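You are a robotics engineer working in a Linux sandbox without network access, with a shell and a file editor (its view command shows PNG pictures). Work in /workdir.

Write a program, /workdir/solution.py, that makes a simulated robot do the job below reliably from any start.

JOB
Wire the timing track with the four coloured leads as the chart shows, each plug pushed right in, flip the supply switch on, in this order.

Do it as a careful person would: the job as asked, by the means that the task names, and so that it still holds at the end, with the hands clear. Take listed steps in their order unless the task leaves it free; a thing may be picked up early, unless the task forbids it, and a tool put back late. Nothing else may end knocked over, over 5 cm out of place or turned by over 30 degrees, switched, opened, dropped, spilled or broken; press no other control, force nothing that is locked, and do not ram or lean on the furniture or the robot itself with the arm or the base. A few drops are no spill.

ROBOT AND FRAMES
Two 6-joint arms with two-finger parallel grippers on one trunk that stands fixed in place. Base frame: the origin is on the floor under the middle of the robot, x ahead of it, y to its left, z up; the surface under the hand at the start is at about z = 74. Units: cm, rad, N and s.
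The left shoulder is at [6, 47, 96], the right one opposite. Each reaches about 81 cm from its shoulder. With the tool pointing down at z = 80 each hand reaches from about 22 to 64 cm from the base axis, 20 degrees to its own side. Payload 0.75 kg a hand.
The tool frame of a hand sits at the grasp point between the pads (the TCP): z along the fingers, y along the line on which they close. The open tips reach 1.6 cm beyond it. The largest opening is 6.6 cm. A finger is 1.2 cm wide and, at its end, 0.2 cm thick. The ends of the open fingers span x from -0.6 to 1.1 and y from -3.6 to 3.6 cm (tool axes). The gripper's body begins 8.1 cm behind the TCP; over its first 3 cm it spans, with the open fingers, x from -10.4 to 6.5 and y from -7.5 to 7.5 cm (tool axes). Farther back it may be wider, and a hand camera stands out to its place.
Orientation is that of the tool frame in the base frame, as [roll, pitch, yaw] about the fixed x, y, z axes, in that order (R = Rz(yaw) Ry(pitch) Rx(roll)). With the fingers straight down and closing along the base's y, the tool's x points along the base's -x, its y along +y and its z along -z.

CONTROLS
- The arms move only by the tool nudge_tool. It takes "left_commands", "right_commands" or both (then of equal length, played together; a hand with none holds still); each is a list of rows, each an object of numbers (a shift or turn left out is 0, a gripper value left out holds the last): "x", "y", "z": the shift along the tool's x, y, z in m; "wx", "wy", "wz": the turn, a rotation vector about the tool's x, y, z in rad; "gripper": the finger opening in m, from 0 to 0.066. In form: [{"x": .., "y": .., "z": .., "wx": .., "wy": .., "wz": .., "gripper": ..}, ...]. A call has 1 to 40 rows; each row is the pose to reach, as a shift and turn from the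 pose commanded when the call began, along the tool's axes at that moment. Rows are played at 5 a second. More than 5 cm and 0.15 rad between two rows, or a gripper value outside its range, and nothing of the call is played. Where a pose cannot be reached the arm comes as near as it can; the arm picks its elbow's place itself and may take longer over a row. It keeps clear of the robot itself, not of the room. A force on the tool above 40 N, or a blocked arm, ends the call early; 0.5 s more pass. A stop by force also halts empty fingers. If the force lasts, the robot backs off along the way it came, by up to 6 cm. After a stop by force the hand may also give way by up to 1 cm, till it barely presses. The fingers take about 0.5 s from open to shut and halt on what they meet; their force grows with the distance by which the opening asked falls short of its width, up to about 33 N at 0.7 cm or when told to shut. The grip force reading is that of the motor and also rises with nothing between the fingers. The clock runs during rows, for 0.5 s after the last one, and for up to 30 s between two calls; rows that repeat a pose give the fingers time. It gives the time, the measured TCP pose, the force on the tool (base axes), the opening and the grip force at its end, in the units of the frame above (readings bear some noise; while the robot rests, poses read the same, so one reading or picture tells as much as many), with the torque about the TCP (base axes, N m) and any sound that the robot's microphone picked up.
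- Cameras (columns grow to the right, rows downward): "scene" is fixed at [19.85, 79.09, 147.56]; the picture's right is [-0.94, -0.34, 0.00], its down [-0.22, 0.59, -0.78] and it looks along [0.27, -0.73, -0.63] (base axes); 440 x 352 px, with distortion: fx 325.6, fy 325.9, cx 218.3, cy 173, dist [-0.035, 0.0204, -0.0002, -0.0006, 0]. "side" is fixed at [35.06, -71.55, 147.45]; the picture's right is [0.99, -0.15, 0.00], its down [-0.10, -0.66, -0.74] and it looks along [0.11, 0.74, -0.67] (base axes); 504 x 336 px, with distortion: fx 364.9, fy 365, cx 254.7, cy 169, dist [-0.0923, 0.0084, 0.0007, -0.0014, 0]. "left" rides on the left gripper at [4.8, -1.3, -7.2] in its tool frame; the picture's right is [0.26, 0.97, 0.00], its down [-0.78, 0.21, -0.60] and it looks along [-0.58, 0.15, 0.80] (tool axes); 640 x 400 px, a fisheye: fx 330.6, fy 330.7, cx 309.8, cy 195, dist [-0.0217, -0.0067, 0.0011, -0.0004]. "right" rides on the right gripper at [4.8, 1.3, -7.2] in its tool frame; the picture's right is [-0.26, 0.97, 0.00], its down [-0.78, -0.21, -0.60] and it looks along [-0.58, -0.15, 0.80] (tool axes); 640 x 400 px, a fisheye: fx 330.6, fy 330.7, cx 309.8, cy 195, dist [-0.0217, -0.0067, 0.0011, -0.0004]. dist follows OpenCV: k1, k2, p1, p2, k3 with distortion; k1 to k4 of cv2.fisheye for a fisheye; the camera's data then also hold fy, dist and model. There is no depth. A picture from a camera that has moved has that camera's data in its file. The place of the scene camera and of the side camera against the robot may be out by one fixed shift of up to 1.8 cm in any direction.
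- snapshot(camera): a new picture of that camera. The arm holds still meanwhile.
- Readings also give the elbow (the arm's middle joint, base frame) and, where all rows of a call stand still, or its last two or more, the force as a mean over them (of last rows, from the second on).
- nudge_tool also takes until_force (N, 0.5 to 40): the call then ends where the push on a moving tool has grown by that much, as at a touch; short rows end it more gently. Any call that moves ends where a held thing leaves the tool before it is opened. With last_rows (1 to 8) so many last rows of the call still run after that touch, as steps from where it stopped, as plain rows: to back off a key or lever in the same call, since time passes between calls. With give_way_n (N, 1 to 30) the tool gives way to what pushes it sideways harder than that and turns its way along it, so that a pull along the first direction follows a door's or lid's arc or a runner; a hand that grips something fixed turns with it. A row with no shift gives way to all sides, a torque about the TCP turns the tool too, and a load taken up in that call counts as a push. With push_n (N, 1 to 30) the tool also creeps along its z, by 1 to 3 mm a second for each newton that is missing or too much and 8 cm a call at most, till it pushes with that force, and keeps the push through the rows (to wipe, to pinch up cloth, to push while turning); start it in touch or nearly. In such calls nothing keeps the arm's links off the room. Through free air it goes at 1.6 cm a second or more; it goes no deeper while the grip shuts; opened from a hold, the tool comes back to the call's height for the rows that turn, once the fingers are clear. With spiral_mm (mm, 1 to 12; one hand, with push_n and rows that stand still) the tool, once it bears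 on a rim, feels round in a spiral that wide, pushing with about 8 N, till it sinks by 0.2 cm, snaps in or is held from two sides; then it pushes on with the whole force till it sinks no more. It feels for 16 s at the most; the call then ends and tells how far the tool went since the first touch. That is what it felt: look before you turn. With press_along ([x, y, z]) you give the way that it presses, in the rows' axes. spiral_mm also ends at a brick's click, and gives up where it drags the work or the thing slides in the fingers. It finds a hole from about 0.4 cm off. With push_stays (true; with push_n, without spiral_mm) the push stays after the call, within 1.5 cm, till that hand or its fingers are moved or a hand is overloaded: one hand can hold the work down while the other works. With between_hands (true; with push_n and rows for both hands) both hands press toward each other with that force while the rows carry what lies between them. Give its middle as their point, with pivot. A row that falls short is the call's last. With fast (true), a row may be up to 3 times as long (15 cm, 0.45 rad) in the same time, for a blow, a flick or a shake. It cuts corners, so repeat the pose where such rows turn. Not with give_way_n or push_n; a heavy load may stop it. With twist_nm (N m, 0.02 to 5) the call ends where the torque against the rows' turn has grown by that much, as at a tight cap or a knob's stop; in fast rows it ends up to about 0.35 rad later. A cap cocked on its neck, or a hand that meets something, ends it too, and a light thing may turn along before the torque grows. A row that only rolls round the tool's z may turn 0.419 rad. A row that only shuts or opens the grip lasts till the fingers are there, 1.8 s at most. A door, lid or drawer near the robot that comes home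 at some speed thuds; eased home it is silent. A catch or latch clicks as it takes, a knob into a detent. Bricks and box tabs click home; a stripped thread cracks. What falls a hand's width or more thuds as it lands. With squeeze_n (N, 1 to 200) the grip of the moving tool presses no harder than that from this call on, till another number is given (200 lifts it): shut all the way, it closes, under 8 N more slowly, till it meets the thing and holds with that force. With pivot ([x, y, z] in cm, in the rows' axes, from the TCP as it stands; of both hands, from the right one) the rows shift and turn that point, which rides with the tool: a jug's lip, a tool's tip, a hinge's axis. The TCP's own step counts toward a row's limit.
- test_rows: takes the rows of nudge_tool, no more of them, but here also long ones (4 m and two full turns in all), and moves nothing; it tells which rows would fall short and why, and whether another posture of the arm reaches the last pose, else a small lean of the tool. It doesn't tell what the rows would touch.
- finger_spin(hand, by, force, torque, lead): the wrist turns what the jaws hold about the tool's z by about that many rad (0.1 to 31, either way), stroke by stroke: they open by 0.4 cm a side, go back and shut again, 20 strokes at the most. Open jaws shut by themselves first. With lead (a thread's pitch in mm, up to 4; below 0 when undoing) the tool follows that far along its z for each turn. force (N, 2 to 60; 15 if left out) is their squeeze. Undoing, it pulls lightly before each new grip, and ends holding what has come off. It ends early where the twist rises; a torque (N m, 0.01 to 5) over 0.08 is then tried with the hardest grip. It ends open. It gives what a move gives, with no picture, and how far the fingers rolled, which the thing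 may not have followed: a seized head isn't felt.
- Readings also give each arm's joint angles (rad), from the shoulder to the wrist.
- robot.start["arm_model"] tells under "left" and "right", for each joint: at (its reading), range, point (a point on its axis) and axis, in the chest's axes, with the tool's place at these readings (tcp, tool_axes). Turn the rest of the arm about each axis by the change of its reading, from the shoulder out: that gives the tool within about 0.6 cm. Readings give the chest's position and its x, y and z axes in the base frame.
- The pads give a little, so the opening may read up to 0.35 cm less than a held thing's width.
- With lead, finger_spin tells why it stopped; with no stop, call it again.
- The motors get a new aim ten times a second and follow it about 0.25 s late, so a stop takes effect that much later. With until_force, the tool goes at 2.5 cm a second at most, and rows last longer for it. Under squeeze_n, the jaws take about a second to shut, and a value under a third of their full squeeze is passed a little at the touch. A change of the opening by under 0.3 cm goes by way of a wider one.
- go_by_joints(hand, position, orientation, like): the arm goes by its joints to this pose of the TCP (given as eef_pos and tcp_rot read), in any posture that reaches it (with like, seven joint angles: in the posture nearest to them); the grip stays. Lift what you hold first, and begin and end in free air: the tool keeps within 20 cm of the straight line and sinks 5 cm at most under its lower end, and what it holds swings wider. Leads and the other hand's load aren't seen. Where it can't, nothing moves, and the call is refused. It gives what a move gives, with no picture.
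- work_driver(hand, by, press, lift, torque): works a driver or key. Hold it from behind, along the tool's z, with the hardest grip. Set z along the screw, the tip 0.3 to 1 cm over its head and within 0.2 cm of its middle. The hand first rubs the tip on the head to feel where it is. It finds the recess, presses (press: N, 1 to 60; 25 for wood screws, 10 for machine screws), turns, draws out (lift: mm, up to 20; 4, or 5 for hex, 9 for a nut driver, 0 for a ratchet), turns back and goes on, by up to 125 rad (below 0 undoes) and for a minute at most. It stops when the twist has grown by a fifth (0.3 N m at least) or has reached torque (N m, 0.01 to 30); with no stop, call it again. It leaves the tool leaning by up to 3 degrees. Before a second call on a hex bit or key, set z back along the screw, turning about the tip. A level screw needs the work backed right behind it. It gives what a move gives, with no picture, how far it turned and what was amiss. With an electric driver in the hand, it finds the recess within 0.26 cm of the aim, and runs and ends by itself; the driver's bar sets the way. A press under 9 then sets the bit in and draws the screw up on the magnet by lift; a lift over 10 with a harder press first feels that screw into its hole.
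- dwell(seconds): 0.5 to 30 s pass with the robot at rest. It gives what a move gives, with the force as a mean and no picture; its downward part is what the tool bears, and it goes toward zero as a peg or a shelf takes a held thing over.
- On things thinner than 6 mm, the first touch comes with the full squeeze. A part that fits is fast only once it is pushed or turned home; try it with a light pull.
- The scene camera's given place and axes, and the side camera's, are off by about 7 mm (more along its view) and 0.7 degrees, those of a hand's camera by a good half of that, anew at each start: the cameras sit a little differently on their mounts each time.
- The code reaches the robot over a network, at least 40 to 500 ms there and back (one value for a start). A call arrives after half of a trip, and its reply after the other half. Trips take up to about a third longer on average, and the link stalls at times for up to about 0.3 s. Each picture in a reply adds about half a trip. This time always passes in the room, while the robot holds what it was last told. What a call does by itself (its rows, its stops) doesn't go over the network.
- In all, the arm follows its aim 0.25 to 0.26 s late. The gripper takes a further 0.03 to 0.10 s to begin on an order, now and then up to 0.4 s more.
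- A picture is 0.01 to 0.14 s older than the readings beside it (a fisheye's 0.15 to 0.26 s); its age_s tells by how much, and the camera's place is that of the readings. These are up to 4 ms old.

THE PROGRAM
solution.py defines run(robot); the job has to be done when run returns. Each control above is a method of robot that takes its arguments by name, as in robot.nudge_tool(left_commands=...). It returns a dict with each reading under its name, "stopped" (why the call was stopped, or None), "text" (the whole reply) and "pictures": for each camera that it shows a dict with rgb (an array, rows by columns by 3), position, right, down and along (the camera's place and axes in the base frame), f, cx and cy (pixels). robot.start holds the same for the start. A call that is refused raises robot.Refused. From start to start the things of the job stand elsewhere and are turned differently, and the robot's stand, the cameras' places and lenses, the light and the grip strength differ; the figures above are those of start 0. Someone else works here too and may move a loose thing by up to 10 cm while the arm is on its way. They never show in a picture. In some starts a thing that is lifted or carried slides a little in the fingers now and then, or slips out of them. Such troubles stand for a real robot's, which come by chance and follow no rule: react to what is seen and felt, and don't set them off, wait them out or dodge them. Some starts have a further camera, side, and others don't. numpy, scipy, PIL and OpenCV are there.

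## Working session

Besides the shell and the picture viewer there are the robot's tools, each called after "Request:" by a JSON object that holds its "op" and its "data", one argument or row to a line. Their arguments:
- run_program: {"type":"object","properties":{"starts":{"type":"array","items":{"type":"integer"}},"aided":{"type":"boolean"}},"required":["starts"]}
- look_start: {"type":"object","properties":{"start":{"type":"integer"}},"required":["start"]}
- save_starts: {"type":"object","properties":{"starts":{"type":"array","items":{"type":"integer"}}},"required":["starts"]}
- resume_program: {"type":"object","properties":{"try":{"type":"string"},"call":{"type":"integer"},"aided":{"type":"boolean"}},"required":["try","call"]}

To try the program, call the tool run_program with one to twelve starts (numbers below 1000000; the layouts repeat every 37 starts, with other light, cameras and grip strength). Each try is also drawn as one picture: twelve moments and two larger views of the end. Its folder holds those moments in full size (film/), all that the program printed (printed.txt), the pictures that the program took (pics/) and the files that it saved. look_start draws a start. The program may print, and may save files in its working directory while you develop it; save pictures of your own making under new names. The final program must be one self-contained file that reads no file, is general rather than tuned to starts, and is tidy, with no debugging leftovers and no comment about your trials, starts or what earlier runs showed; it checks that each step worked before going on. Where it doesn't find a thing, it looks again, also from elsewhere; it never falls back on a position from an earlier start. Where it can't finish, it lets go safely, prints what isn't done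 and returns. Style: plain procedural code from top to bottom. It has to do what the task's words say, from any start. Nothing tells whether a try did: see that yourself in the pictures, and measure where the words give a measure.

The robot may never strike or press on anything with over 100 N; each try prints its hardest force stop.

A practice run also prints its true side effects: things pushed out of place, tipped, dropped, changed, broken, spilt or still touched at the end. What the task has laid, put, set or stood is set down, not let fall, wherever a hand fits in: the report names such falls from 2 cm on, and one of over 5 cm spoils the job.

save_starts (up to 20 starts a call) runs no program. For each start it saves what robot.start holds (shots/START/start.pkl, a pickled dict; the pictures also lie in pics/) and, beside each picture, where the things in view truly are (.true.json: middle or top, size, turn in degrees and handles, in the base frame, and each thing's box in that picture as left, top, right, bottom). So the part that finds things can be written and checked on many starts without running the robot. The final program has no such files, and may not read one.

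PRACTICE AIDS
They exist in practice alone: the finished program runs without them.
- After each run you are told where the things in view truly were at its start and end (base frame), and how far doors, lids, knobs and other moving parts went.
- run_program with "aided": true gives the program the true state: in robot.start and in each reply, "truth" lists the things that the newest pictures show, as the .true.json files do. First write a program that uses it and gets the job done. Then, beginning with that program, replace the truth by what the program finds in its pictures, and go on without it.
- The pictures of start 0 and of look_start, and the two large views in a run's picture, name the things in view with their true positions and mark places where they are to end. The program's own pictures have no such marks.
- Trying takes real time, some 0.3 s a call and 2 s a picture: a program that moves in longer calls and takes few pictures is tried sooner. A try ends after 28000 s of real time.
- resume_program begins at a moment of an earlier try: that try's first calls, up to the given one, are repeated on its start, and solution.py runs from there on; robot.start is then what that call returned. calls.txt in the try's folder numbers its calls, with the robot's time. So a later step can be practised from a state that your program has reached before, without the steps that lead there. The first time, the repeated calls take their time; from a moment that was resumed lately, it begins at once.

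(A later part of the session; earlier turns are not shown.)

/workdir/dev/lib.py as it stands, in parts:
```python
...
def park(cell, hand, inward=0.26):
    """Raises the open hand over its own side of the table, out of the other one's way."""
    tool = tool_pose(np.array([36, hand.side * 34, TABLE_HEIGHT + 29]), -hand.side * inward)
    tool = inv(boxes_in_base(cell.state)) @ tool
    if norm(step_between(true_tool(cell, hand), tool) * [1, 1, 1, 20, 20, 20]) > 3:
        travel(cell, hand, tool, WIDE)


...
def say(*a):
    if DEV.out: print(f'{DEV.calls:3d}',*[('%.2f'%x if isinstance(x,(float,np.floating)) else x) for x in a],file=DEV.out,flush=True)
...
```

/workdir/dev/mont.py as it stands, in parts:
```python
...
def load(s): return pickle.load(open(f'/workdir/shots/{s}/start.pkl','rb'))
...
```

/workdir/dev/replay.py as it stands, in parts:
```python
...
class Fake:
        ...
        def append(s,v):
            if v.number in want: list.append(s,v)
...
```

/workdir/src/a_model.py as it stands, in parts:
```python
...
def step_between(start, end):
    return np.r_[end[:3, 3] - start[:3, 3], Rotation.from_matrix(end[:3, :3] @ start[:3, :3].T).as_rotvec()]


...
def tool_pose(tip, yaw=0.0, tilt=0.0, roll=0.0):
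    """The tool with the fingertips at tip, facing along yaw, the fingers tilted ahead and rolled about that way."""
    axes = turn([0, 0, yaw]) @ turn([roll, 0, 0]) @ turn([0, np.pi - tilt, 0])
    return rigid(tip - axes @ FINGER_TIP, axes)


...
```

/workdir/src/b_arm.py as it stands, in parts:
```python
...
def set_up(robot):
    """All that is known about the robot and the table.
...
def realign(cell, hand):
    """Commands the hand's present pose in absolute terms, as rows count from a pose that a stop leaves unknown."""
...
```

```bash
cd /workdir; cat src/c_see.py src/d_plugs.py
```

```text
# ---------------------------------------------------------------- pictures

def given_pose(picture):
    return rigid(picture["position"], np.transpose([picture["right"], picture["down"], picture["along"]]))


def project(view, points, pose=None):
    """Pixels of points, seen from the view's own pose or another."""
    x, y, z = np.moveaxis(carry(inv(view.pose if pose is None else pose), points), -1, 0)
    lens = view.lens
    k = lens.get("dist", np.zeros(5))
    if lens.get("model") == "fisheye":
        radius = np.hypot(x, y) + 1e-9
        angle = np.arctan2(radius, z)
        square = np.minimum(angle, 1.5) ** 2
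        scale = angle * (1 + square * (k[0] + square * (k[1] + square * (k[2] + square * k[3])))) / radius
    else:
        z = np.maximum(z, 1e-3)
        square = np.minimum((x * x + y * y) / z ** 2, 1.5)
        scale = (1 + square * (k[0] + square * (k[1] + square * k[4]))) / z
    return np.stack([lens["f"] * scale * x + lens["cx"], lens.get("fy", lens["f"]) * scale * y + lens["cy"]], -1)


def sample(image, pixels, outside=0):
    """The image's values at pixels, given as rows by columns by 2."""
    pixels = np.clip(pixels, -1e4, 1e4).astype(np.float32)
    return cv2.remap(image.astype(np.float32, copy=False), pixels, None, cv2.INTER_LINEAR, borderValue=outside)


def shadow(view, solids, pose=None, margin=0):
    """The mask of the pixels that convex solids, given by their corners, cover."""
    mask = np.zeros(view.grey.shape, np.uint8)
    for corners in solids:
        parts = np.linspace(0, 0.5, 4)[:, None, None, None]
        points = corners[None, :, None] * parts + corners[None, None] * (1 - parts)
        pixels = np.clip(project(view, points.reshape(-1, 3), pose), -2000, 2000)
        cv2.fillConvexPoly(mask, cv2.convexHull(np.round(pixels * 8).astype(np.int32)), 1, shift=3)
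    return grown(mask, margin)


def grown(mask, margin):
    disc = cv2.getStructuringElement(cv2.MORPH_ELLIPSE, (2 * margin + 1, 2 * margin + 1))
    return cv2.dilate(mask.astype(np.uint8), disc) > 0


def finger_points(points, side, width):
    return (points + [0, width / 2, 0]) * [1, side, 1]


def make_view(picture, pose):
    rgb = picture["rgb"].astype(np.float32)
    lens = {key: value for key, value in picture.items() if key != "rgb"}
    return SimpleNamespace(rgb=rgb, grey=cv2.cvtColor(rgb, cv2.COLOR_RGB2GRAY), lens=lens, pose=pose)


def look(cell, hand):
    """A new picture of the hand's camera, with the pixels that its nearer finger and both fingers hide."""
    picture = cell.robot.snapshot(camera=hand.name)["pictures"][hand.name]
    view = make_view(picture, true_tool(cell, hand) @ hand.mount)
    mask_fingers(view, hand)
    sort_colours(view)
    trace_view(view, hand)  #D
    return view


def mask_fingers(view, hand):
    near, far = (shadow(view, [finger_points(part, side, hand.width) for part in FINGER_PARTS], hand.mount, 2)
                 for side in (-hand.side, hand.side))
    rows, columns = np.indices(view.grey.shape)
    rim = np.hypot(columns - view.lens["cx"], rows - view.lens["cy"]) > 0.98 * view.lens["f"]
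    view.near_finger, view.hidden = near, near | far | rim


def find_edges(image, pixels, normals, reach):
    """Along each normal: how far away the image falls most steeply, and how steeply (per pixel).

    In a colour image, the fall is that from the colour at the inner end to the one at the outer end.
    """
    steps = np.arange(-reach - 1, reach + 1.01, 0.25)
    profiles = sample(image, pixels[:, None] + steps[:, None] * normals[:, None])
    if profiles.ndim == 3:
        contrast = profiles[:, :4].mean(1) - profiles[:, -4:].mean(1)
        profiles = np.einsum("nsc,nc->ns", profiles, contrast / (norm(contrast, axis=1)[:, None] + 1e-6))
    fall = -4 * ndimage.gaussian_filter1d(profiles, 2.5, axis=1, order=1, mode="nearest")[:, 3:-3]
    best = fall.argmax(1)
    inside = (best > 0) & (best < fall.shape[1] - 1)
    return steps[3:-3][best], fall.max(1) * inside


def fit_edges(pixels_at, guess, spread, found, normals, weights, tolerance):
    """The parameters, near zero within spread, that lay pixels_at(parameters) on the edges found."""
    for _ in range(4):
        pixels = pixels_at(guess)
        misses = ((found - pixels) * normals).sum(1)
        jacobian = np.stack([((pixels_at(guess + 1e-4 * unit) - pixels) * normals).sum(1) / 1e-4
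                             for unit in np.eye(len(guess))], 1)
        trust = weights / (tolerance ** 2 * (1 + (misses / tolerance) ** 2 / 2) ** 2)
        information = jacobian.T * trust @ jacobian + np.diag(spread ** -2.0)
        guess = guess + np.linalg.solve(information, jacobian.T @ (trust * misses) - guess / spread ** 2)
    return guess, misses


def calibrate_mount(hand, view):
    """Finds how the camera sits on the hand from the outline of the open fingers. Tells whether that worked."""
    points, ahead = [], []
    for side in (1, -1):
        for (start, end), count in zip(finger_points(FINGER_EDGES, side, hand.width), (16, 5, 16)):
            points.append(np.linspace(start, end, count + 2)[1:-1])
            ahead.append(points[-1] + 1e-3 * side * (end - start))
    points, ahead = np.vstack(points), np.vstack(ahead)

    def pixels_at(step, where=points):
        return project(view, where, nudged(hand.mount, step))

    def normals_at(step):
        along = pixels_at(step, ahead) - pixels_at(step)
        return along[:, ::-1] * [1, -1] / norm(along, axis=1)[:, None]

    soft = cv2.GaussianBlur(np.minimum(view.grey, 140), (0, 0), 2)
    shifts = np.mgrid[-1:1.01:0.125, -1:1.01:0.125, -1.2:1.21:0.2].reshape(3, -1).T
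    pixels, normals = project(view, points - shifts[:, None], hand.mount), normals_at(np.zeros(6))
    contrast = sample(soft, pixels + 4 * normals) - sample(soft, pixels - 4 * normals)
    step = np.r_[shifts[contrast.mean(1).argmax()], 0, 0, 0]
    spread = np.array([0.4, 0.4, 0.4, 0.004, 0.004, 0.004])
    for reach in (7, 3, 2):
        pixels, normals = pixels_at(step), normals_at(step)
        away, steepness = find_edges(-view.grey, pixels, normals, reach)
        step, misses = fit_edges(pixels_at, step, spread, pixels + away[:, None] * normals, normals,
                                 steepness > 6, reach / 4)
    if np.mean((steepness > 6) & (abs(misses) < 0.8)) < 0.75:
        return False
    hand.mount = nudged(hand.mount, step)
    return True


# ---------------------------------------------------------------- finding the boxes

def lay_out(text):
    """The letters of a text as lists of strokes, about the middle of its base line, one unit high."""
    letters, x = [], 0
    for index, letter in enumerate(text):
        width, strokes = GLYPHS[letter]
        if strokes:
            letters.append([np.array([point.split(",") for point in stroke.split()], float) + [x, 0]
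                            for stroke in strokes.split("|")])
        x += width + KERNING.get(text[index:index + 2], 0)
    return [[(stroke - [x / 2, 0]) / 40 for stroke in strokes] for strokes in letters]


def draw_fronts():
    """For each box a drawing of its front, and the marks on it (letters and sockets) to look for."""
    fronts, fine, border = [], 4 * PRINT_SCALE, 3.0
    for box, (x, middle, width, height) in BOXES.items():
        corner = np.array([middle + width / 2 + border, height + border])
        size = np.round(np.array([width + 2 * border, height + 2 * border]) * PRINT_SCALE).astype(int)
        ink = np.zeros(4 * size[::-1], np.uint8)
        marks = []
        for _, text, y, z, tall in (label for label in LABELS if label[0] == box):
            for strokes in lay_out(text):
                strokes = [stroke * [-tall, tall] + [y, z] for stroke in strokes]
                lines = [np.round(((corner - stroke) * fine + 1.5) * 8).astype(np.int32) for stroke in strokes]
                cv2.polylines(ink, lines, False, 255, round(0.18 * tall * fine), shift=3)
                ends = np.vstack(strokes)
                marks.append((np.r_[x, (ends.min(0) + ends.max(0)) / 2], None))
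        drawing = ink.astype(np.float32) / 255
        z, y = corner[::-1, None, None] - (np.indices(drawing.shape) - 1.5) / fine
        for name, (owner, place, radius) in SOCKETS.items():
            if owner == box:
                distance = np.hypot(y - place, z - SOCKET_Z)
                ring, hole = (0.1, -0.5) if box in ("timer", "supply") else (0.45, -0.1)
                drawing[distance < radius + 0.11] = ring
                drawing[distance < radius] = hole
                marks.append((socket_place(name), name))
        plain = (abs(y - middle) < width / 2 - 0.25) & (z > 0.3) & (z < height - 0.2)
        fronts.append(SimpleNamespace(
            corner=np.r_[x, corner], marks=marks, plain=plain[::4, ::4],
            drawing=cv2.resize(drawing, None, fx=0.25, fy=0.25, interpolation=cv2.INTER_AREA)))
    return fronts


def match_mark(view, hidden, front, place, socket, doubt):
    """Looks for a mark as far around its place as the doubt about the camera's pose asks.

    Gives its shift on the front, the noise of that, and how the shift depends on the camera's pose.
    """
    ray = place - view.pose[:3, 3]
    grain = norm(ray) / view.lens["f"] * np.hypot(1, ray[1:] / ray[0])
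    if ray[0] < 0.45 * norm(ray) or grain.max() > (0.12 if socket else 0.17):
        return None
    jacobian = np.c_[-ray[1:] / ray[0], np.eye(2)] @ np.c_[-np.eye(3), cross_matrix(ray)]
    search = np.clip(3.5 * np.sqrt(np.diag(jacobian @ doubt @ jacobian.T).max()), 0.25, 7.0)
    if socket and search > 1.5:
        return None
    half = [0.56, 0.56] if socket else [np.clip(1.5 * search, 0.64, 2.0), 0.8]
    (wide, tall), reach = np.round(np.array(half) * PRINT_SCALE).astype(int), int(search * PRINT_SCALE)
    column, row = np.round((front.corner - place)[1:] * PRINT_SCALE).astype(int)
    skip = 2 if search > 1.5 else 1
    reach -= reach % skip
    rows, columns = np.mgrid[row - tall - reach:row + tall + reach + 1:skip,
                             column - wide - reach:column + wide + reach + 1:skip]
    if not -100 < project(view, place)[0] < view.grey.shape[1] + 100:
        return None
    pixels = project(view, front.corner - np.dstack([0 * rows, columns, rows]) / PRINT_SCALE)
    seen = (sample(hidden, pixels, 1) < 0.01).astype(np.float32)
    if not seen.any():
        return None
    blur = np.maximum(0.9 * grain * PRINT_SCALE, skip - 0.4)
    window = np.s_[row - tall:row + tall + 1:skip, column - wide:column + wide + 1:skip]
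    pattern = cv2.GaussianBlur(front.drawing, (0, 0), sigmaX=blur[0], sigmaY=blur[1])[window]
    scores = masked_correlation(sample(view.grey, pixels), seen, pattern, front.plain[window].astype(np.float32))
    v, u = np.unravel_index(scores.argmax(), scores.shape)
    near = scores[max(v - 1, 0):v + 2, max(u - 1, 0):u + 2]
    if scores[v, u] < 0.7 or near.shape != (3, 3) or near.min() == 0:
        return None
    mixed = (near[0, 2] + near[2, 0] - near[0, 0] - near[2, 2]) / 4
    bend = np.array([[2 * near[1, 1] - near[1, 0] - near[1, 2], mixed],
                     [mixed, 2 * near[1, 1] - near[0, 1] - near[2, 1]]])
    if np.linalg.eigvalsh(bend)[0] < 0.002:
        return None
    peak = np.array([u, v]) + np.linalg.solve(bend, [near[1, 2] - near[1, 0], near[2, 1] - near[0, 1]]) / 2
    noise = np.diag((0.006 if socket else 0.015) ** 2 + (0.15 * grain) ** 2 + (0.02 * search) ** 2)
    noise += 0.15 * (1 - scores[v, u]) * inv(bend) * (skip / PRINT_SCALE) ** 2
    return SimpleNamespace(shift=(reach - peak * skip) / PRINT_SCALE, noise=noise, jacobian=jacobian,
                           score=scores[v, u], socket=socket, place=place)


def masked_correlation(image, seen, pattern, valid):
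    """Normalised correlation over the pixels that count in both; 0 where too little of the pattern is seen."""
    def total(a, b):
        return cv2.matchTemplate(a * seen, b * valid, cv2.TM_CCORR).astype(float)

    image = image - image[seen > 0].mean()
    count = np.maximum(total(seen, valid), 1)
    image_sum, pattern_sum = total(image, valid), total(seen, pattern)
    image_power = total(image ** 2, valid) - image_sum ** 2 / count
    pattern_power = total(seen, pattern ** 2) - pattern_sum ** 2 / count
    product = total(image, pattern) - image_sum * pattern_sum / count
    enough = (pattern_power > 0.45 * valid.sum() * pattern[valid > 0].var()) & (image_power > 4 * count)
    return np.where(enough, product / np.sqrt(np.maximum(image_power * pattern_power, 1e-6)), 0)


def consensus(matches, step, doubt):
    """The change of the camera's pose that most matches agree on, its covariance, and these matches."""
    best = (np.zeros(6), doubt, [])
    matches = sorted(matches, key=lambda match: -match.score)
    for seed in matches[:8]:
        mean, cov, agreed = np.zeros(6), doubt, []
        for match in [seed] + [other for other in matches if other is not seed]:
            surprise = match.shift + match.jacobian @ (step - mean)
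            weight = inv(match.jacobian @ cov @ match.jacobian.T + match.noise)
            if surprise @ weight @ surprise < 16:
                gain = cov @ match.jacobian.T @ weight
                mean, cov = mean + gain @ surprise, cov - gain @ match.jacobian @ cov
                agreed.append(match)
        if sum(match.score ** 4 for match in agreed) > sum(match.score ** 4 for match in best[2]):
            best = (mean, cov, agreed)
    return best


def locate(cell, hand, view, covered=False):
    """Corrects the view's pose and the arm's calibration by the print in the picture. Gives the marks used."""
    expected = true_tool(cell, hand) @ hand.mount
    jacobian = np.stack([step_between(expected, true_tool(cell, hand, cell.state + 1e-4 * unit) @ hand.mount) / 1e-4
                         for unit in np.eye(len(cell.state))], 1)
    doubt = left = jacobian @ cell.cov @ jacobian.T
    hidden, step = (view.hidden | covered).astype(np.float32), np.zeros(6)
    for attempt in range(4):
        view.pose = nudged(expected, step)
        matches = [match_mark(view, hidden, front, place, socket, left)
                   for front in cell.fronts for place, socket in front.marks]
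        before = step
        step, left, agreed = consensus([match for match in matches if match], step, doubt)
        if not agreed or (attempt and norm((step - before) * [1, 1, 1, 15, 15, 15]) < 0.1):
            break
    if len(agreed) < (2 if np.trace(doubt[:3, :3]) < 0.3 else 5):
        view.pose = expected
        return []
    gain = cell.cov @ jacobian.T @ inv(doubt)
    cell.state += gain @ step
    cell.cov -= gain @ (doubt - left) @ gain.T
    cell.cov = (cell.cov + cell.cov.T) / 2
    view.pose = nudged(expected, step)
    cell.state[hand.play] += step_between(true_tool(cell, hand), view.pose @ inv(hand.mount))
    cell.cov[hand.play, hand.play] += np.diag((0.15 * PLAY_SPREAD) ** 2)
    return agreed


def find_timer(cell, pictures):
    """Sets the boxes' frame roughly, from the teal timer in these pictures. Tells whether it's seen."""
    _, middle, width, height = BOXES["timer"]
    x, y = np.mgrid[25:95:0.5, -60:60:0.5]
    votes = np.zeros(x.shape, np.float32)
    for picture in pictures:
        view = make_view(picture, given_pose(picture))
        red, green, blue = np.moveaxis(cv2.GaussianBlur(view.rgb, (0, 0), 1), -1, 0)
        teal = (np.minimum(green, blue) - red > 0.25 * green + 4) & (blue > 0.92 * green) & (blue < 1.35 * green)
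        for z in TABLE_HEIGHT + height * np.array([0.1, 0.5, 0.9]):
            votes += sample(teal, project(view, np.dstack([x, y, 0 * x + z]))) / 3
    fit = cv2.blur(votes, (int(2 * width), 17)) - cv2.blur(votes, (int(2 * width) + 20, 37))
    best = np.unravel_index(fit.argmax(), fit.shape)
    if fit[best] > 0.25:
        cell.state[:3] = x[best] - BOX_DEPTH / 2, y[best] - middle, TABLE_HEIGHT
    return fit[best] > 0.25


# ---------------------------------------------------------------- finding the plugs

TINTS = {"green": (-0.25, 1.0, -0.75), "yellow": (0.1, 0.9, -1.0), "red": (1.0, -0.9, -0.1)}
PLUG_MIDDLE = np.array([-BODY_LENGTH / 2, 0.0, 0.0])
ON_TABLE = np.array([0.4, 0.4, 0.06, 0.15, 0.04, 0.12])  # how far a plug's pose may be out, in its own axes


def sort_colours(view):
    """Balances the view's colours by the white table, and marks the pixels of each lead's colour."""
    x, y = np.mgrid[TABLE_X[0]:TABLE_X[1]:0.5, TABLE_Y[0]:TABLE_Y[1]:0.5]
    pixels = project(view, np.dstack([x, y, 0 * x]))
    table = sample(view.rgb, pixels)[sample(view.hidden, pixels, 1) < 0.01]
    if len(table) < 100:
        table = view.rgb[~view.hidden]
    bright = table.sum(1)
    view.balanced = view.rgb / np.median(table[bright >= np.median(bright)], axis=0)
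    red, green, blue = np.moveaxis(cv2.GaussianBlur(view.balanced, (0, 0), 0.7), -1, 0)
    top = np.maximum(np.maximum(red, green), blue)
    tints = np.array([green - np.maximum(red, blue), np.minimum(red, green) - blue, red - np.maximum(green, blue)])
    tinted = tints.max(0) > 0.16 * top + 0.03
    view.colours = {name: tinted & (tints.argmax(0) == index) for index, name in enumerate(TINTS)}
    view.colours["black"] = ~tinted & (top < 0.5)


def ring(x, radius, count):
    angles = (np.arange(count) + 0.5) * 2 * np.pi / count
    return np.c_[np.full(count, x), np.c_[np.cos(angles), np.sin(angles)] * radius / np.cos(np.pi / count)]


def plug_solids(colour):
    """The corners of a plug's body, its sleeve, the first bit of its lead, and its pin."""
    back, end = -BODY_LENGTH, -BODY_LENGTH - SLEEVE_LENGTH
    length, radius = PINS[colour]
    return [np.r_[ring(0, PLUG_RADIUS, 8), ring(back, PLUG_RADIUS, 8)], np.r_[ring(back, 0.38, 16), ring(end, 0.28, 16)],
            np.r_[ring(end, 0.22, 8), ring(end - 1.2, 0.3, 8)], np.r_[ring(0, radius, 8), ring(length, radius, 8)]]


def plug_outline(view, colour, pose):
    """Points of the plug (own axes) on the outline of its body and sleeve, and the outline's normals there."""
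    solids = plug_solids(colour)
    pixels = [project(view, carry(pose, corners)).astype(np.float32) for corners in solids]
    hulls = [cv2.convexHull(corners, returnPoints=False)[:, 0] for corners in pixels]
    points, normals = [], []
    for part in (0, 1):
        for start, end in zip(hulls[part], np.roll(hulls[part], -1)):
            along = pixels[part][end] - pixels[part][start]
            count = int(min(norm(along) / 2.5, 30))
            points += list(np.linspace(solids[part][start], solids[part][end], 2 * count + 1)[1::2])
            normals += [[along[1], -along[0], part]] * count
    points, normals = np.reshape(points, (-1, 3)), np.reshape(normals, (-1, 3))
    free = [all(cv2.pointPolygonTest(pixels[other][hulls[other]], tuple(pixel), True) < -1.5
                for other in range(4) if other != part)
            for pixel, part in zip(project(view, carry(pose, points)), normals[:, 2])]
    return points[free], normals[free, :2] / norm(normals[free, :2], axis=1)[:, None]


def fit_plug(view, colour, pose, spread, search=True):
    """Lays a plug's outline on the picture, from a pose that is right within spread.

    Gives the pose, and the share of the outline in view that lies on an edge.
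    """
    def pose_at(step):
        return pose @ rigid(PLUG_MIDDLE + step[:3], step[3:]) @ rigid(-PLUG_MIDDLE)

    if colour == "black":
        image, hidden, faint = -np.sqrt(np.minimum(view.balanced.mean(2), 0.9)), view.hidden, 0.012
    else:
        image, hidden, faint = view.balanced @ np.float32(TINTS[colour]), view.near_finger, 0.02
    others = np.any([view.colours[name] for name in TINTS if name != colour], axis=0)
    hidden, step = grown(hidden | grown(others, 1), 1).astype(np.float32), np.zeros(6)
    points, normals = plug_outline(view, colour, pose)
    if search and len(points):
        draws = np.random.default_rng(0).normal(size=(2000, 6)) * np.linspace(0, 1.8, 2000)[:, None] ** 0.5
        turns = Rotation.from_rotvec(draws[:, 3:] * spread[3:] * [0, 1, 1]).as_matrix()
        places = (points - PLUG_MIDDLE) @ turns.transpose(0, 2, 1) + (PLUG_MIDDLE + draws[:, :3] * spread[:3])[:, None]
        pixels = project(view, carry(pose, places))
        soft = cv2.GaussianBlur(image, (0, 0), 2)
        contrast = (sample(soft, pixels - 3 * normals) - sample(soft, pixels + 3 * normals)) / faint
        scores = (np.tanh(contrast / 8) * (1 - sample(hidden, pixels, 1))).mean(1) - 0.004 * (draws ** 2).sum(1)
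        step = draws[scores.argmax()] * spread * [1, 1, 1, 0, 1, 1]
    for reach in (6, 4, 2, 2):
        points, normals = plug_outline(view, colour, pose_at(step))
        pixels = project(view, carry(pose_at(step), points))
        seen = sample(hidden, pixels[None], 1)[0] < 0.01 if len(points) else []
        if sum(seen) < max(8, 0.2 * len(points)):
            return pose, 0.0
        points, pixels, normals = points[seen], pixels[seen], normals[seen]
        away, steepness = find_edges(image, pixels, normals, reach)
        step, misses = fit_edges(lambda guess: project(view, carry(pose_at(guess), points)), step, spread,
                                 pixels + away[:, None] * normals, normals, 0.4 * (steepness > faint), reach / 4)
    return pose_at(step), np.mean((steepness > faint) & (abs(misses) < 1.0))


def spot_plugs(view, colour):
    """The plugs of this colour that lie on the table in this view, the clearest first."""
    mask = view.colours[colour].astype(np.float32)
    mask[np.any([view.hidden] + [view.colours[name] for name in CHART if name != colour], axis=0)] = 0.5
    x, y = np.mgrid[TABLE_X[0]:TABLE_X[1]:0.2, TABLE_Y[0]:TABLE_Y[1]:0.2]
    places = np.dstack([x, y, 0 * x + PLUG_RADIUS])
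    rays = places - view.pose[:3, 3]
    plan = (sample(mask, project(view, places)) > 0.6) & (norm(rays[..., :2], axis=2) < -1.6 * rays[..., 2])
    depth = 0.2 * cv2.distanceTransform(plan.astype(np.uint8), cv2.DIST_L2, 5)
    places = places[(depth > 0.45) & (cv2.dilate(depth, np.ones((9, 9))) < 1.5)]
    places = places[distance_to_obstacles(places) > 0]
    places = places[::len(places) // 500 + 1]
    if not len(places):
        return []
    yaws = np.arange(48) * np.pi / 24
    turns = Rotation.from_euler("z", yaws[:, None]).as_matrix()

    def share(along, across):
        points = np.array([[a, b, 0] for a in along for b in across]) @ turns.transpose(0, 2, 1)
        return sample(mask, project(view, (places[:, None, None] + points).reshape(-1, len(points[0]), 3)), 0.5).mean(1)

    body, tail = share((-1.3, -0.7, 0, 0.7, 1.3), (-0.45, 0, 0.45)), share((1.9, 2.4, 2.8, 3.2) * -np.ones(4), (-0.1, 0.1))
    around = share((-1.2, 0, 1.2), (-1.1, 1.1)) + share((-3.0, -2.4, 2.1), (-0.6, 0.6)) + share((2.8, 3.3), (-0.1, 0.1))
    scores = (2 * body + tail - 0.6 * around).reshape(len(places), -1) / 3
    plugs = []
    while scores.max() > 0.75 and len(plugs) < 3:
        place, yaw = np.unravel_index(scores.argmax(), scores.shape)
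        pose, match = fit_plug(view, colour, rigid(places[place], turns[yaw]) @ rigid(-PLUG_MIDDLE), ON_TABLE, False)
        if match > 0.4:
            plugs.append(SimpleNamespace(colour=colour, pose=pose, clarity=scores[place, yaw] + 0.2 * match))
        scores[norm(places - places[place], axis=1) < 3.5] = 0
    return sorted(plugs, key=lambda plug: -plug.clarity)


def find_lead(view, colour, spot):
    """The place and direction of a lead on the table near a spot, or None."""
    along, across = np.mgrid[-1.2:1.21:0.1, -1.4:1.41:0.05]
    points = np.dstack([along, across, 0 * along])
    pixels = project(view, carry(spot, points))
    found, grey = sample(view.colours[colour] & ~view.hidden, pixels) > 0.5, sample(view.balanced.mean(2), pixels)
    if colour == "black" and found.any():
        found &= grey < np.percentile(grey[found], 15) + 0.08
    points = points[found]
    if len(points) < 60 or np.ptp(points[:, 0]) < 1.0:
        return None
    slope, offset = np.polyfit(points[:, 0], points[:, 1], 1)
    if np.std(points[:, 1] - slope * points[:, 0]) > 0.25:
        return None
    return spot @ rigid([0, offset, 0], [0, 0, np.arctan(slope)])
```

```bash
cd /workdir; dev/tr 020_start79 204 222 | cut -c1-260
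```

```text
204 loc 0 [] [0. 0. 0.] [0. 0. 0.]
204 plug yellow [-25.86 33.03 0.59] ypr [74.7 -0.1 -1.] 1.20 crowd 0.00
204 plug yellow [-28.87 -18.67 0.59] ypr [-96.7 -0.1 7.9] 1.18 crowd 0.10
204 STEP SPLIT plug_in left [0.35 0. 0. 2.7 0.] SPLIT -0.0
205 mv r 7 tip [-14.58 -20.89 28.79] yaw 15 err [-0.03 0.16 -0.03] F [-0. 1. 3.] w 6.61 
206 mv l 17 tip [-27.11 28.05 6.6] yaw 75 err [0.05 -0.2 0.12] F [-2. 8. 2.] w 2.70 
207 loc 0 [] [0. 0. 0.] [0. 0. 0.]
207 sight [-26.06 31.16 0.57] ypr [74.9 0.7 -0.9]
208 mv l 4 tip [-25.94 31.15 1.97] yaw 75 err [0.12 0. -0.01] F [0. -2. 4.] w 2.70 
209 loc 0 [] [0. 0. 0.] [0. 0. 0.]
209 match 1.00
209 sight [-26.01 31.41 0.45] ypr [75.6 1.9 1.3]
210 mv l 5 tip [-25.95 31.16 1.39] yaw 75 err [0.07 -0.24 1.45] F [-0. -0. 4.] w 2.70 
211 loc 0 [] [0. 0. 0.] [0. 0. 0.]
211 match 1.00
211 sight [-26.03 31.42 0.41] ypr [75.5 1.7 1.6]
211 miss [-0.26 -0.1 1.2]
212 mv l 3 tip [-25.8 30.87 5.71] yaw 75 err [0.16 -0.3 1.31] F [-1. 1. -6.] w 2.70 
213 mv l 0 tip [-25.79 30.81 5.71] yaw 75 err [0.17 -0.35 1.31] F [0. 0. -0.] w 2.70 BY JOINTS 
214 mv l 2 tip [-25.89 30.99 4.38] yaw 75 err [0.06 -0.16 -0.02] F [0. -1. 4.] w 2.70 
215 mv l 3 tip [-26. 31.3 1.89] yaw 76 err [0.03 -0.12 -0.09] F [1. -1. 3.] w 2.70 
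216 loc 0 [] [0. 0. 0.] [0. 0. 0.]
216 match 1.00
216 sight [-26.01 31.42 0.44] ypr [75.5 1.6 2.1]
217 mv l 5 tip [-26.01 31.37 1.4] yaw 75 err [0.02 -0.05 1.46] F [0. 0. 3.] w 2.70 
218 loc 0 [] [0. 0. 0.] [0. 0. 0.]
218 match 0.96
218 sight [-26. 31.46 0.42] ypr [75.4 1.5 0.3]
218 miss [-0.11 -0.01 1.21]
219 mv l 4 tip [-26.04 31.16 5.84] yaw 75 err [-0.02 -0.22 1.43] F [0. 1. -4.] w 2.70 
220 mv l 0 tip [-26.01 31.09 5.86] yaw 75 err [0.01 -0.28 1.45] F [-1. 0. -0.] w 2.70 BY JOINTS 
221 mv l 2 tip [-25.96 31.43 4.44] yaw 75 err [0.05 0.06 0.03] F [1. -2. 3.] w 2.70 
221 SETBACK the fingers don't come down astride the lead
222 mv l 5 tip [-25.95 31.41 4.42] yaw 75 err [0.01 -0.02 -0.02] F [-0. 1. 0.] w 2.70 
```

```bash
cd /workdir; ls runs/020_start79 | head; sed -n 208,212p runs/020_start79/calls.txt | cut -c1-400; cat dev/build.sh; ls dev; cat dev/trace.py 2>/dev/null | head -80
```

```text
calls.txt
film
film.png
log.pkl
pics
printed.txt
solution.py
trace.txt
208 321.0 s nudge_tool
209 321.1 s snapshot
210 322.4 s nudge_tool
211 322.5 s snapshot
212 323.9 s nudge_tool
#!/bin/bash
# build.sh [extra tails]: solution.py = program + dev tail + extras ; build.sh final: the clean program
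cd /workdir; cat src/*.py dev/tail.py > dev/lib.py
if [ "$1" = final ]; then cat src/*.py | grep -v '#D$' > solution.py; cp dev/lib.py dev/hist/$(date +%s).py; exit; fi
cat dev/lib.py > solution.py
for f in "$@"; do cat dev/$f >> solution.py; done
mkdir -p dev/hist; cp solution.py dev/hist/$(date +%s).py
ba.pkl
ba.py
build.sh
cam.py
cell.py
dry.py
ed.py
errfit.py
exp_base.py
fing.pkl
fing.py
fing2.py
fing3.py
font.py
hist
kin.py
lag.py
lag2.py
lib.py
loose.py
mont.py
mosaic.pkl
mosaic.py
names.py
plans.py
plugs.py
replay.py
show.py
sm
snap.py
sp
src_v1
stiff.py
t1.py
t2.py
t3.py
t4.py
t5.py
t6.py
t7.py
t8.py
t9.py
tail.py
tr
x1.py
x2.py
x3.py
x4.py
```

```bash
cd /workdir; cat dev/tail.py; python3 - <<'E'
import pickle
L=pickle.load(open('runs/020_start79/log.pkl','rb'))
print(type(L),len(L))
for i in (208,210,212):
    e=L[i]
    print(type(e), len(e))
E
```

```text
# ======== dev tail
import pickle, time, traceback, os, sys
np.set_printoptions(precision=2,suppress=True,linewidth=220)
DEV=SimpleNamespace(log=[],out=None,views=[],truth={},calls=0,cell=None)
def say(*a):
    if DEV.out: print(f'{DEV.calls:3d}',*[('%.2f'%x if isinstance(x,(float,np.floating)) else x) for x in a],file=DEV.out,flush=True)
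def trace_move(cell,hand,reply,n,options):
    DEV.cell=cell
    T=true_tool(cell,hand); e=step_between(forward(hand,getattr(hand,'target',hand.joints))[0],hand.read)
    extra=[l for l in reply['text'].split('\n') if l and not l.startswith(('left','right','t:','chest','stop'))]
    say('  mv',hand.name[0],n,'tip',carry(T,FINGER_TIP),'yaw %.0f'%np.degrees(facing(T)),'err',e[:3],'F',hand.force.round(0),'w',float(hand.width),options or '',(reply['stopped'] or '')[:110],extra or '')
def trace_view(view,hand):
    view.number=DEV.calls; view.marks=[]; view.fits=[]; view.who=hand.name
    if os.environ.get('KEEP'): DEV.views.append(view)
def pose_text(p): return f"{p[:3,3]} ypr {Rotation.from_matrix(p[:3,:3]).as_euler('ZYX',degrees=True).round(1)}"
_locate,_fit_plug=locate,fit_plug
def locate(cell,hand,view,*a,**k):
    T=true_tool(cell,hand); m=_locate(cell,hand,view,*a,**k); d=step_between(T,true_tool(cell,hand)); view.marks=m
    say('  loc',len(m),[x.socket for x in m if x.socket],d[:3],np.degrees(d[3:]).round(1)); return m
def fit_plug(view,colour,*a,**k):
    r=_fit_plug(view,colour,*a,**k)
    if hasattr(view,'fits'): view.fits.append((colour,inv(view.pose)@r[0],r[1]))
    return r
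class Recorder:
    def __init__(s,robot): s.r=robot; s.start=robot.start; s.Refused=robot.Refused; DEV.log.append(('start',{},robot.start))
    def __getattr__(s,name):
        def call(**kw):
            DEV.calls+=1
            try: r=getattr(s.r,name)(**kw)
            except s.Refused as e: DEV.log.append((name,kw,str(e))); say('REFUSED',e); raise
            DEV.log.append((name,kw,r)); return r
        return call
def run(robot,inner=globals().get('run')):
    DEV.out=open('trace.txt','w'); t=time.time()
    try: (globals().get('main') or inner)(Recorder(robot))
    except Exception: say(traceback.format_exc()); print(traceback.format_exc()[-600:])
    finally:
        if not os.environ.get('KEEP'): pickle.dump(DEV.log,open('log.pkl','wb'))
        say('END real %.0f cpu %.0f'%(time.time()-t,time.process_time()),'sim',[l[2]['t'] for l in DEV.log if isinstance(l[2],dict) and 't' in l[2]][-1])
        if DEV.cell: say('state',DEV.cell.state[:4],*[np.degrees(DEV.cell.state[h.offsets]).round(1) for h in DEV.cell.hands],*[h.mount[:3,3] for h in DEV.cell.hands])
<class 'list'> 553
<class 'tuple'> 3
<class 'tuple'> 3
<class 'tuple'> 3
```

```bash
cd /workdir; python3 - <<'E'
import pickle
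L=pickle.load(open('runs/020_start79/log.pkl','rb'))
for i in (208,210,212):
    print(i,L[i][1]); print(L[i][2]['text'])
for i in range(len(L)):
    r=L[i][2]
    if isinstance(r,dict) and 'left_eef_pos' in r and 204<i:
        for h in ('left','right'):
            if r[h+'_eef_pos'][2]<78.2 and L[i][0]=='nudge_tool': print(i,h,r[h+'_eef_pos'],end='; ')
print()
L=pickle.load(open('runs/020_start100/log.pkl','rb'))
print(L[118][2]['text'])
E
```

```text
208 {'left_commands': [{'x': -0.008861180629204952, 'y': 0.00036890122185685215, 'z': 0.02224541085032797, 'wx': -0.007341433065691664, 'wy': -0.009029177306885013, 'wz': -0.0022186555861477787, 'gripper': 0.027000000000000003}, {'x': -0.01354587369747577, 'y': 0.000540662621258079, 'z': 0.040527846944081604, 'wx': -0.010210970611163732, 'wy': -0.009189914304605194, 'wz': -0.0027989568108340765, 'gripper': 0.027000000000000003}, {'x': -0.018222362912652557, 'y': 0.000721198727161898, 'z': 0.058806505951413325, 'wx': -0.013120852768479654, 'wy': -0.009291383172074123, 'wz': -0.00343079881081017, 'gripper': 0.027000000000000003}, {'x': -0.018222362912652557, 'y': 0.000721198727161898, 'z': 0.058806505951413325, 'wx': -0.013120852768479657, 'wy': -0.009291383172074145, 'wz': -0.0034307988108101804, 'gripper': 0.027000000000000003}]}
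t: 321.0
left_eef_pos: [24.44, 18.47, 77.74]
left_tcp_rot: [3.127, 0.374, -1.901]
left_contact_force: [0.1, -1.6, 4.0]
left_wrist_torque: [0.11, 0.11, -0.02]
left_gripper_width: 2.7
left_finger_force: 0.1
left_joint angles: [1.14, 0.508, 0.0, 1.936, -0.291, 1.004, 2.576]
left_elbow: [14.31, 28.88, 119.24]
right_eef_pos: [36.48, -34.62, 104.27]
right_tcp_rot: [-3.047, -0.019, -2.843]
right_contact_force: [-0.5, 0.1, 1.1]
right_wrist_torque: [0.08, 0.01, -0.08]
right_gripper_width: 6.61
right_finger_force: 0.0
right_joint angles: [0.44, -0.079, 0.0, 1.724, -0.091, 1.531, 0.147]
right_elbow: [9.3, -45.36, 126.63]
left joints allow a turn about the tool's z of: [1.92, -0.175]
chest position: [0.0, -0.01, 96.01]
chest axes: [[1.0, 0.0, 0.0], [0.0, 1.0, 0.0], [0.0, 0.0, 1.0]]
210 {'left_commands': [{'x': 0.001152425084938642, 'y': -0.0004356814720623703, 'z': 0.005115427044510525, 'wx': -0.0018885914961748723, 'wy': 0.001553203215636048, 'wz': -0.004429033802417564}, {'x': 0.002532975316685793, 'y': -8.257722917907272e-05, 'z': 0.010057473138217431, 'wx': -0.002496438737555441, 'wy': 0.0009962589317751506, 'wz': -0.005565101842515534}, {'x': 0.003913612300008112, 'y': 0.0002708642042028231, 'z': 0.014999509684429953, 'wx': -0.003107633496740686, 'wy': 0.0004396964347387886, 'wz': -0.006706304574742931}, {'x': 0.0052943074700390015, 'y': 0.0006246117190115896, 'z': 0.019941541336861022, 'wx': -0.003722016566166481, 'wy': -0.0001166448752519217, 'wz': -0.007852718611648489}, {'x': 0.0052943074700390015, 'y': 0.0006246117190115896, 'z': 0.019941541336861022, 'wx': -0.003722016566166462, 'wy': -0.00011664487525190347, 'wz': -0.007852718611648485}]}
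t: 322.4
left_eef_pos: [24.42, 18.48, 77.16]
left_tcp_rot: [3.127, 0.374, -1.902]
left_contact_force: [-0.5, -0.2, 3.6]
left_wrist_torque: [0.15, 0.11, -0.01]
left_gripper_width: 2.7
left_finger_force: 0.1
left_joint angles: [1.14, 0.522, 0.0, 1.936, -0.293, 0.99, 2.58]
left_elbow: [14.46, 28.72, 119.1]
left hand out of reach, approached as far as the arm can: row 2 (row 2: the arm would meet the robot's body; short by 0.5 cm and 0.0 rad)
right_eef_pos: [36.48, -34.63, 104.25]
right_tcp_rot: [-3.047, -0.019, -2.843]
right_contact_force: [-0.7, 0.4, 1.8]
right_wrist_torque: [-0.01, 0.03, -0.1]
right_gripper_width: 6.61
right_finger_force: 0.1
right_joint angles: [0.44, -0.079, 0.0, 1.724, -0.091, 1.531, 0.147]
right_elbow: [9.3, -45.36, 126.63]
left joints allow a turn about the tool's z of: [1.92, 0.0]
chest position: [0.0, -0.01, 96.01]
chest axes: [[1.0, 0.0, 0.0], [0.0, 1.0, 0.0], [0.0, 0.0, 1.0]]
212 {'left_commands': [{'x': -0.007259402594802396, 'y': -0.00472175472014964, 'z': -0.03638860695455946, 'wx': 0.01459697657207955, 'wy': 0.018161577898335394, 'wz': 0.0067707607686213565}, {'x': -0.011601655516015654, 'y': -0.006230352085592159, 'z': -0.05211228529132981, 'wx': 0.01901327838959963, 'wy': 0.022728061924075595, 'wz': 0.004326291507694542}, {'x': -0.011601655516015654, 'y': -0.006230352085592159, 'z': -0.05211228529132981, 'wx': 0.0190132783895996, 'wy': 0.022728061924075553, 'wz': 0.0043262915076944545}]}
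t: 323.9
left_eef_pos: [24.6, 18.18, 81.47]
left_tcp_rot: [3.129, 0.375, -1.901]
left_contact_force: [-1.2, 0.6, -5.9]
left_wrist_torque: [-0.16, -0.04, 0.03]
left_gripper_width: 2.7
left_finger_force: 0.1
left_joint angles: [1.14, 0.426, 0.0, 1.911, -0.276, 1.107, 2.543]
left_elbow: [13.39, 30.82, 120.82]
right_eef_pos: [36.48, -34.64, 104.24]
right_tcp_rot: [-3.047, -0.021, -2.843]
right_contact_force: [-1.3, 0.7, 0.8]
right_wrist_torque: [0.03, 0.01, -0.08]
right_gripper_width: 6.61
right_finger_force: 0.0
right_joint angles: [0.44, -0.079, 0.0, 1.724, -0.091, 1.531, 0.147]
right_elbow: [9.32, -45.77, 126.45]
left joints allow a turn about the tool's z of: [5.585, -0.524]
chest position: [0.0, -0.01, 96.01]
chest axes: [[1.0, 0.0, 0.0], [0.0, 1.0, 0.0], [0.0, 0.0, 1.0]]
208 left [24.44, 18.47, 77.74]; 210 left [24.42, 18.48, 77.16]; 215 left [24.38, 18.62, 77.66]; 217 left [24.37, 18.69, 77.17]; 235 left [24.37, 18.29, 77.87]; 237 left [24.37, 18.33, 77.28]; 242 left [24.33, 18.68, 77.69]; 244 left [24.33, 18.76, 77.22]; 262 left [22.93, 12.12, 77.53]; 264 left [22.96, 12.14, 76.44]; 269 left [22.98, 12.1, 77.34]; 271 left [23.05, 12.17, 76.4]; 289 left [23.1, 14.08, 77.67]; 291 left [23.16, 14.05, 76.42]; 296 left [23.15, 14.04, 77.4]; 298 left [23.15, 14.07, 76.44]; 316 left [24.4, 18.18, 77.79]; 318 left [24.44, 18.16, 77.24]; 323 left [24.49, 18.6, 77.84]; 325 left [24.46, 18.69, 77.22]; 345 left [22.98, 14.15, 77.45]; 347 left [22.91, 14.33, 76.26]; 352 left [23.12, 14.15, 77.44]; 354 left [23.13, 14.16, 76.45]; 372 left [24.39, 18.58, 77.82]; 374 left [24.38, 18.6, 77.26]; 379 left [24.29, 18.87, 77.77]; 381 left [24.31, 18.83, 77.24]; 399 right [22.69, -25.38, 77.61]; 401 right [22.65, -25.42, 76.78]; 406 right [22.68, -25.47, 77.54]; 408 right [22.64, -25.52,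 76.81]; 426 right [22.47, -25.34, 77.54]; 428 right [22.5, -25.26, 76.78]; 433 right [22.6, -25.33, 77.55]; 435 right [22.55, -25.27, 76.75]; 453 left [24.31, 18.31, 77.73]; 455 left [24.31, 18.36, 77.24]; 460 left [24.31, 18.74, 77.85]; 462 left [24.35, 18.68, 77.27]; 480 left [23.01, 14.15, 77.49]; 482 left [23.06, 14.02, 76.26]; 487 left [23.04, 14.23, 77.37]; 489 left [23.05, 14.18, 76.45]; 507 right [22.59, -25.53, 77.62]; 509 right [22.59, -25.48, 76.76]; 514 right [22.57, -25.54, 77.61]; 516 right [22.54, -25.46, 76.79]; 536 left [24.33, 18.57, 77.67]; 538 left [24.39, 18.52, 77.2]; 543 left [24.33, 18.68, 77.71]; 545 left [24.34, 18.71, 77.25]; 
t: 163.4
left_eef_pos: [37.23, 8.39, 76.57]
left_tcp_rot: [-3.044, 0.136, -1.443]
left_contact_force: [-0.1, 2.3, 0.7]
left_wrist_torque: [0.06, 0.09, -0.06]
left_gripper_width: 0.3
left_finger_force: 30.5
left_joint angles: [0.951, 0.806, 0.0, 1.335, -0.169, 1.079, 2.728]
left_elbow: [21.06, 26.21, 112.57]
right_eef_pos: [36.34, -34.73, 104.44]
right_tcp_rot: [-3.114, -0.019, -2.971]
right_contact_force: [2.9, 1.2, 2.0]
right_wrist_torque: [-0.02, 0.06, 0.0]
right_gripper_width: 6.59
right_finger_force: 0.1
right_joint angles: [0.398, -0.087, 0.0, 1.726, -0.023, 1.531, 0.227]
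right_elbow: [9.17, -45.37, 126.32]
chest position: [0.01, 0.01, 96.01]
chest axes: [[1.0, 0.0, 0.0], [0.0, 1.0, 0.0], [0.0, 0.0, 1.0]]
stops so far: 1
```

View /workdir/runs/020_start79/film.png

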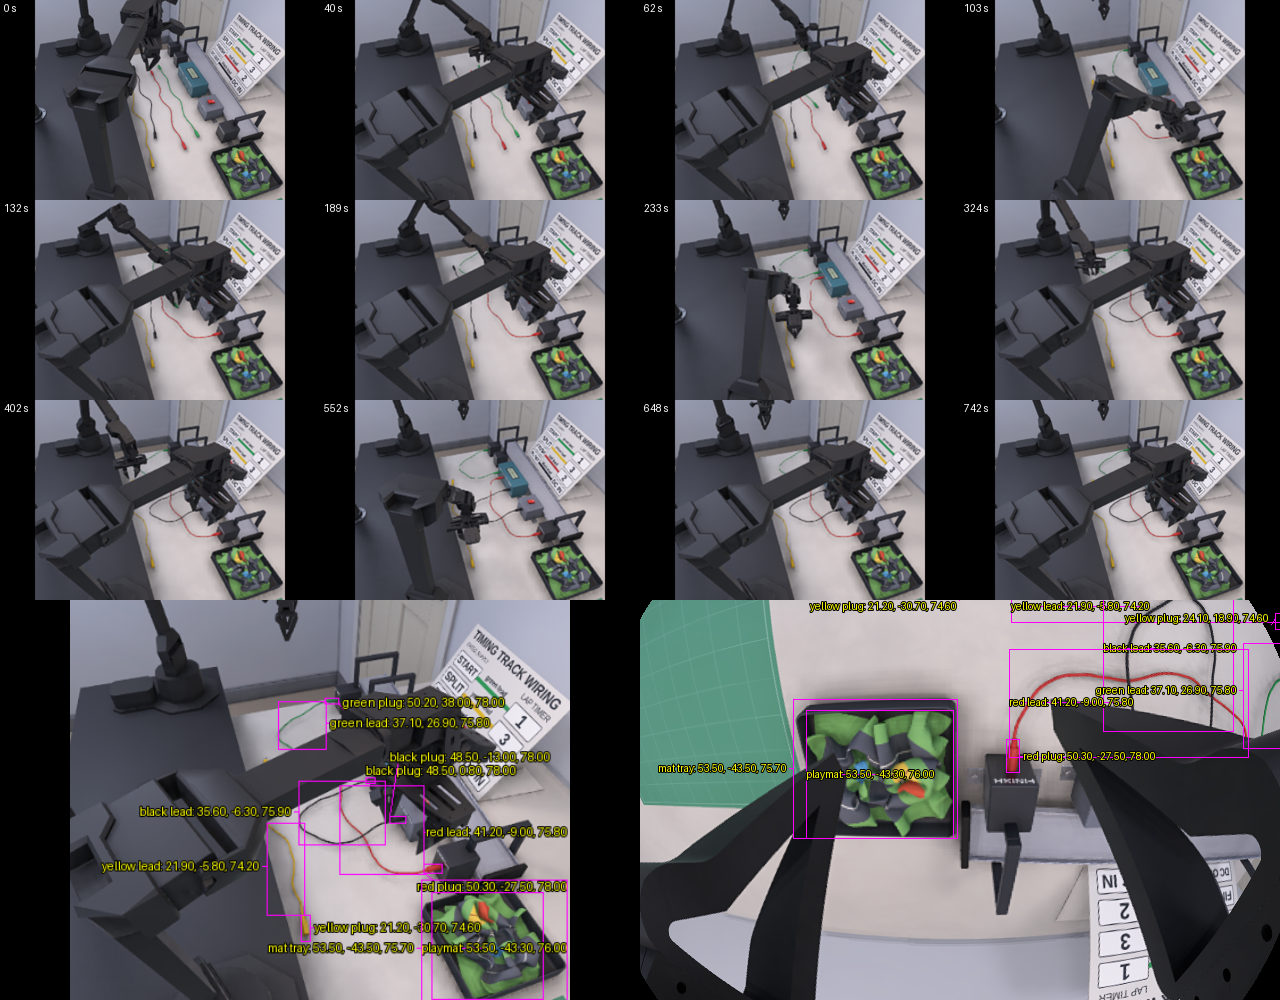

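```bash
cd /workdir; cat > dev/x5.py <<'E'

def main(robot):
    cell=set_up(robot); hand=cell.hands[0]
    for h in cell.hands: realign(cell,h)
    cell.state[:3]=50,-13,74
    for h in cell.hands: park(cell,h)
    res=[]
    def test(poses):
        rows=[]
        for aim in poses:
            step = step_between(np.eye(4), inv(hand.aim) @ aim) / [100, 100, 100, 1, 1, 1]
            rows.append(dict(zip(("x", "y", "z", "wx", "wy", "wz"), map(float, step))))
        return robot.test_rows(**{hand.name+'_commands':rows})
    for y,z,yaw,tilt,roll in [(12,74,1.57,.35,0),(12,74,0,0,0),(12,80,1.57,0,0)]:
        r=test([tool_pose(np.array([x,y,z]),yaw,tilt,roll) for x in [38]+list(np.arange(32,13,-0.5))])
        say(y,z,yaw,tilt,roll,r['text'][:1500],r.keys())
E
dev/build.sh x5.py
```

```text
(no output)
```

Request:
{"op": "run_program", "data": {
  "starts": [79],
  "aided": true
}}

```text
start 79: the program ran to its end; ended at 7 s after 7 calls; force stops 0; side effects: none; picture: runs/021_start79/film.png
truly, at the start (base frame, cm): yellow lead middle [21.9, -5.8, 74.2]; yellow plug middle [24.1, 18.9, 74.6], turned -15.0 degrees; yellow plug middle [21.2, -30.7, 74.6], turned -7.0 degrees; black lead middle [27.5, 6.3, 74.2]; black plug middle [27.4, 31.0, 74.6], turned 0.0 degrees; black plug middle [25.9, -18.3, 74.6], turned -12.0 degrees; red lead middle [36.1, -1.8, 74.2]; red plug middle [36.2, 23.4, 74.6], turned 0.0 degrees; red plug middle [35.9, -27.1, 74.6], turned 0.0 degrees; green lead middle [42.7, 2.0, 74.2]; green plug middle [42.0, 27.2, 74.6], turned 2.0 degrees; green plug middle [43.5, -23.3, 74.6], turned 2.0 degrees; supply switch middle [54.1, -13.0, 81.5], turned to -12.0 degrees (shut -12.0, open 12.0)
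truly, at the end (base frame, cm): yellow lead middle [21.9, -5.8, 74.2]; yellow plug middle [24.1, 18.9, 74.6], turned -15.0 degrees; yellow plug middle [21.2, -30.7, 74.6], turned -7.0 degrees; black lead middle [27.5, 6.3, 74.2]; black plug middle [27.4, 31.0, 74.6], turned 0.0 degrees; black plug middle [25.9, -18.3, 74.6], turned -12.0 degrees; red lead middle [36.1, -1.8, 74.2]; red plug middle [36.2, 23.4, 74.6], turned 0.0 degrees; red plug middle [35.9, -27.1, 74.6], turned 0.0 degrees; green lead middle [42.7, 2.0, 74.2]; green plug middle [42.0, 27.2, 74.6], turned 2.0 degrees; green plug middle [43.5, -23.3, 74.6], turned 2.0 degrees; supply switch middle [54.1, -13.0, 81.5], turned to -12.0 degrees (shut -12.0, open 12.0); playmat middle [53.5, -43.3, 76.0], its own corners [[46.8, -34.4, 74.5], [45.1, -51.7, 74.5], [57.9, -49.3, 74.5], [58.8, -34.4, 74.5]], 27% lying open; mat tray middle [53.5, -43.5, 75.7], turned -90.0 degrees
truly, parts that move: supply switch turns from -12 (shut) to 12 (open) degrees: -12 at the start, -12 to -12 on the way, -12 at the end
```

```bash
cd /workdir; cut -c1-700 runs/021_start79/trace.txt | tail -n +5 | head -40
```

```text
  5 12 74 1.57 0.35 0 left hand would fall short: row 16, 17, 18, 19, 20, 21, 22, 23, 24, 25, 26, 27, 28, 29, 30, 31, 32, 33, 34, 35, 36, 37, 38, 39 (row 16: the arm would meet the robot's body; short by 0.4 cm and 0.0 rad; no clear posture reaches the last pose from here) dict_keys(['stopped', 'text', 'left hand would fall short', 'truth', 'pictures'])
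  6 12 74 0 0 0 left hand would fall short: row 20, 21, 22, 23, 24, 25, 26, 27, 28, 29, 30, 31, 32, 33, 34, 35, 36, 37, 38, 39 (row 20: the arm would meet the robot's body; short by 0.5 cm and 0.0 rad; no clear posture reaches the last pose from here) dict_keys(['stopped', 'text', 'left hand would fall short', 'truth', 'pictures'])
  7 12 80 1.57 0 0 left hand would fall short: row 21, 22, 23, 24, 25, 26, 27, 28, 29, 30, 31, 32, 33, 34, 35, 36, 37, 38, 39 (row 21: the arm would meet the robot's body; short by 0.3 cm and 0.0 rad; no clear posture reaches the last pose from here) dict_keys(['stopped', 'text', 'left hand would fall short', 'truth', 'pictures'])
  7 END real 4 cpu 1 sim 6.00
  7 state [ 50. -13.  74.   0.] [0. 0. 0. 0. 0. 0.] [0. 0. 0. 0. 0. 0.] [ 4.8  -1.31 -7.21] [ 4.92  1.25 -7.26]
```

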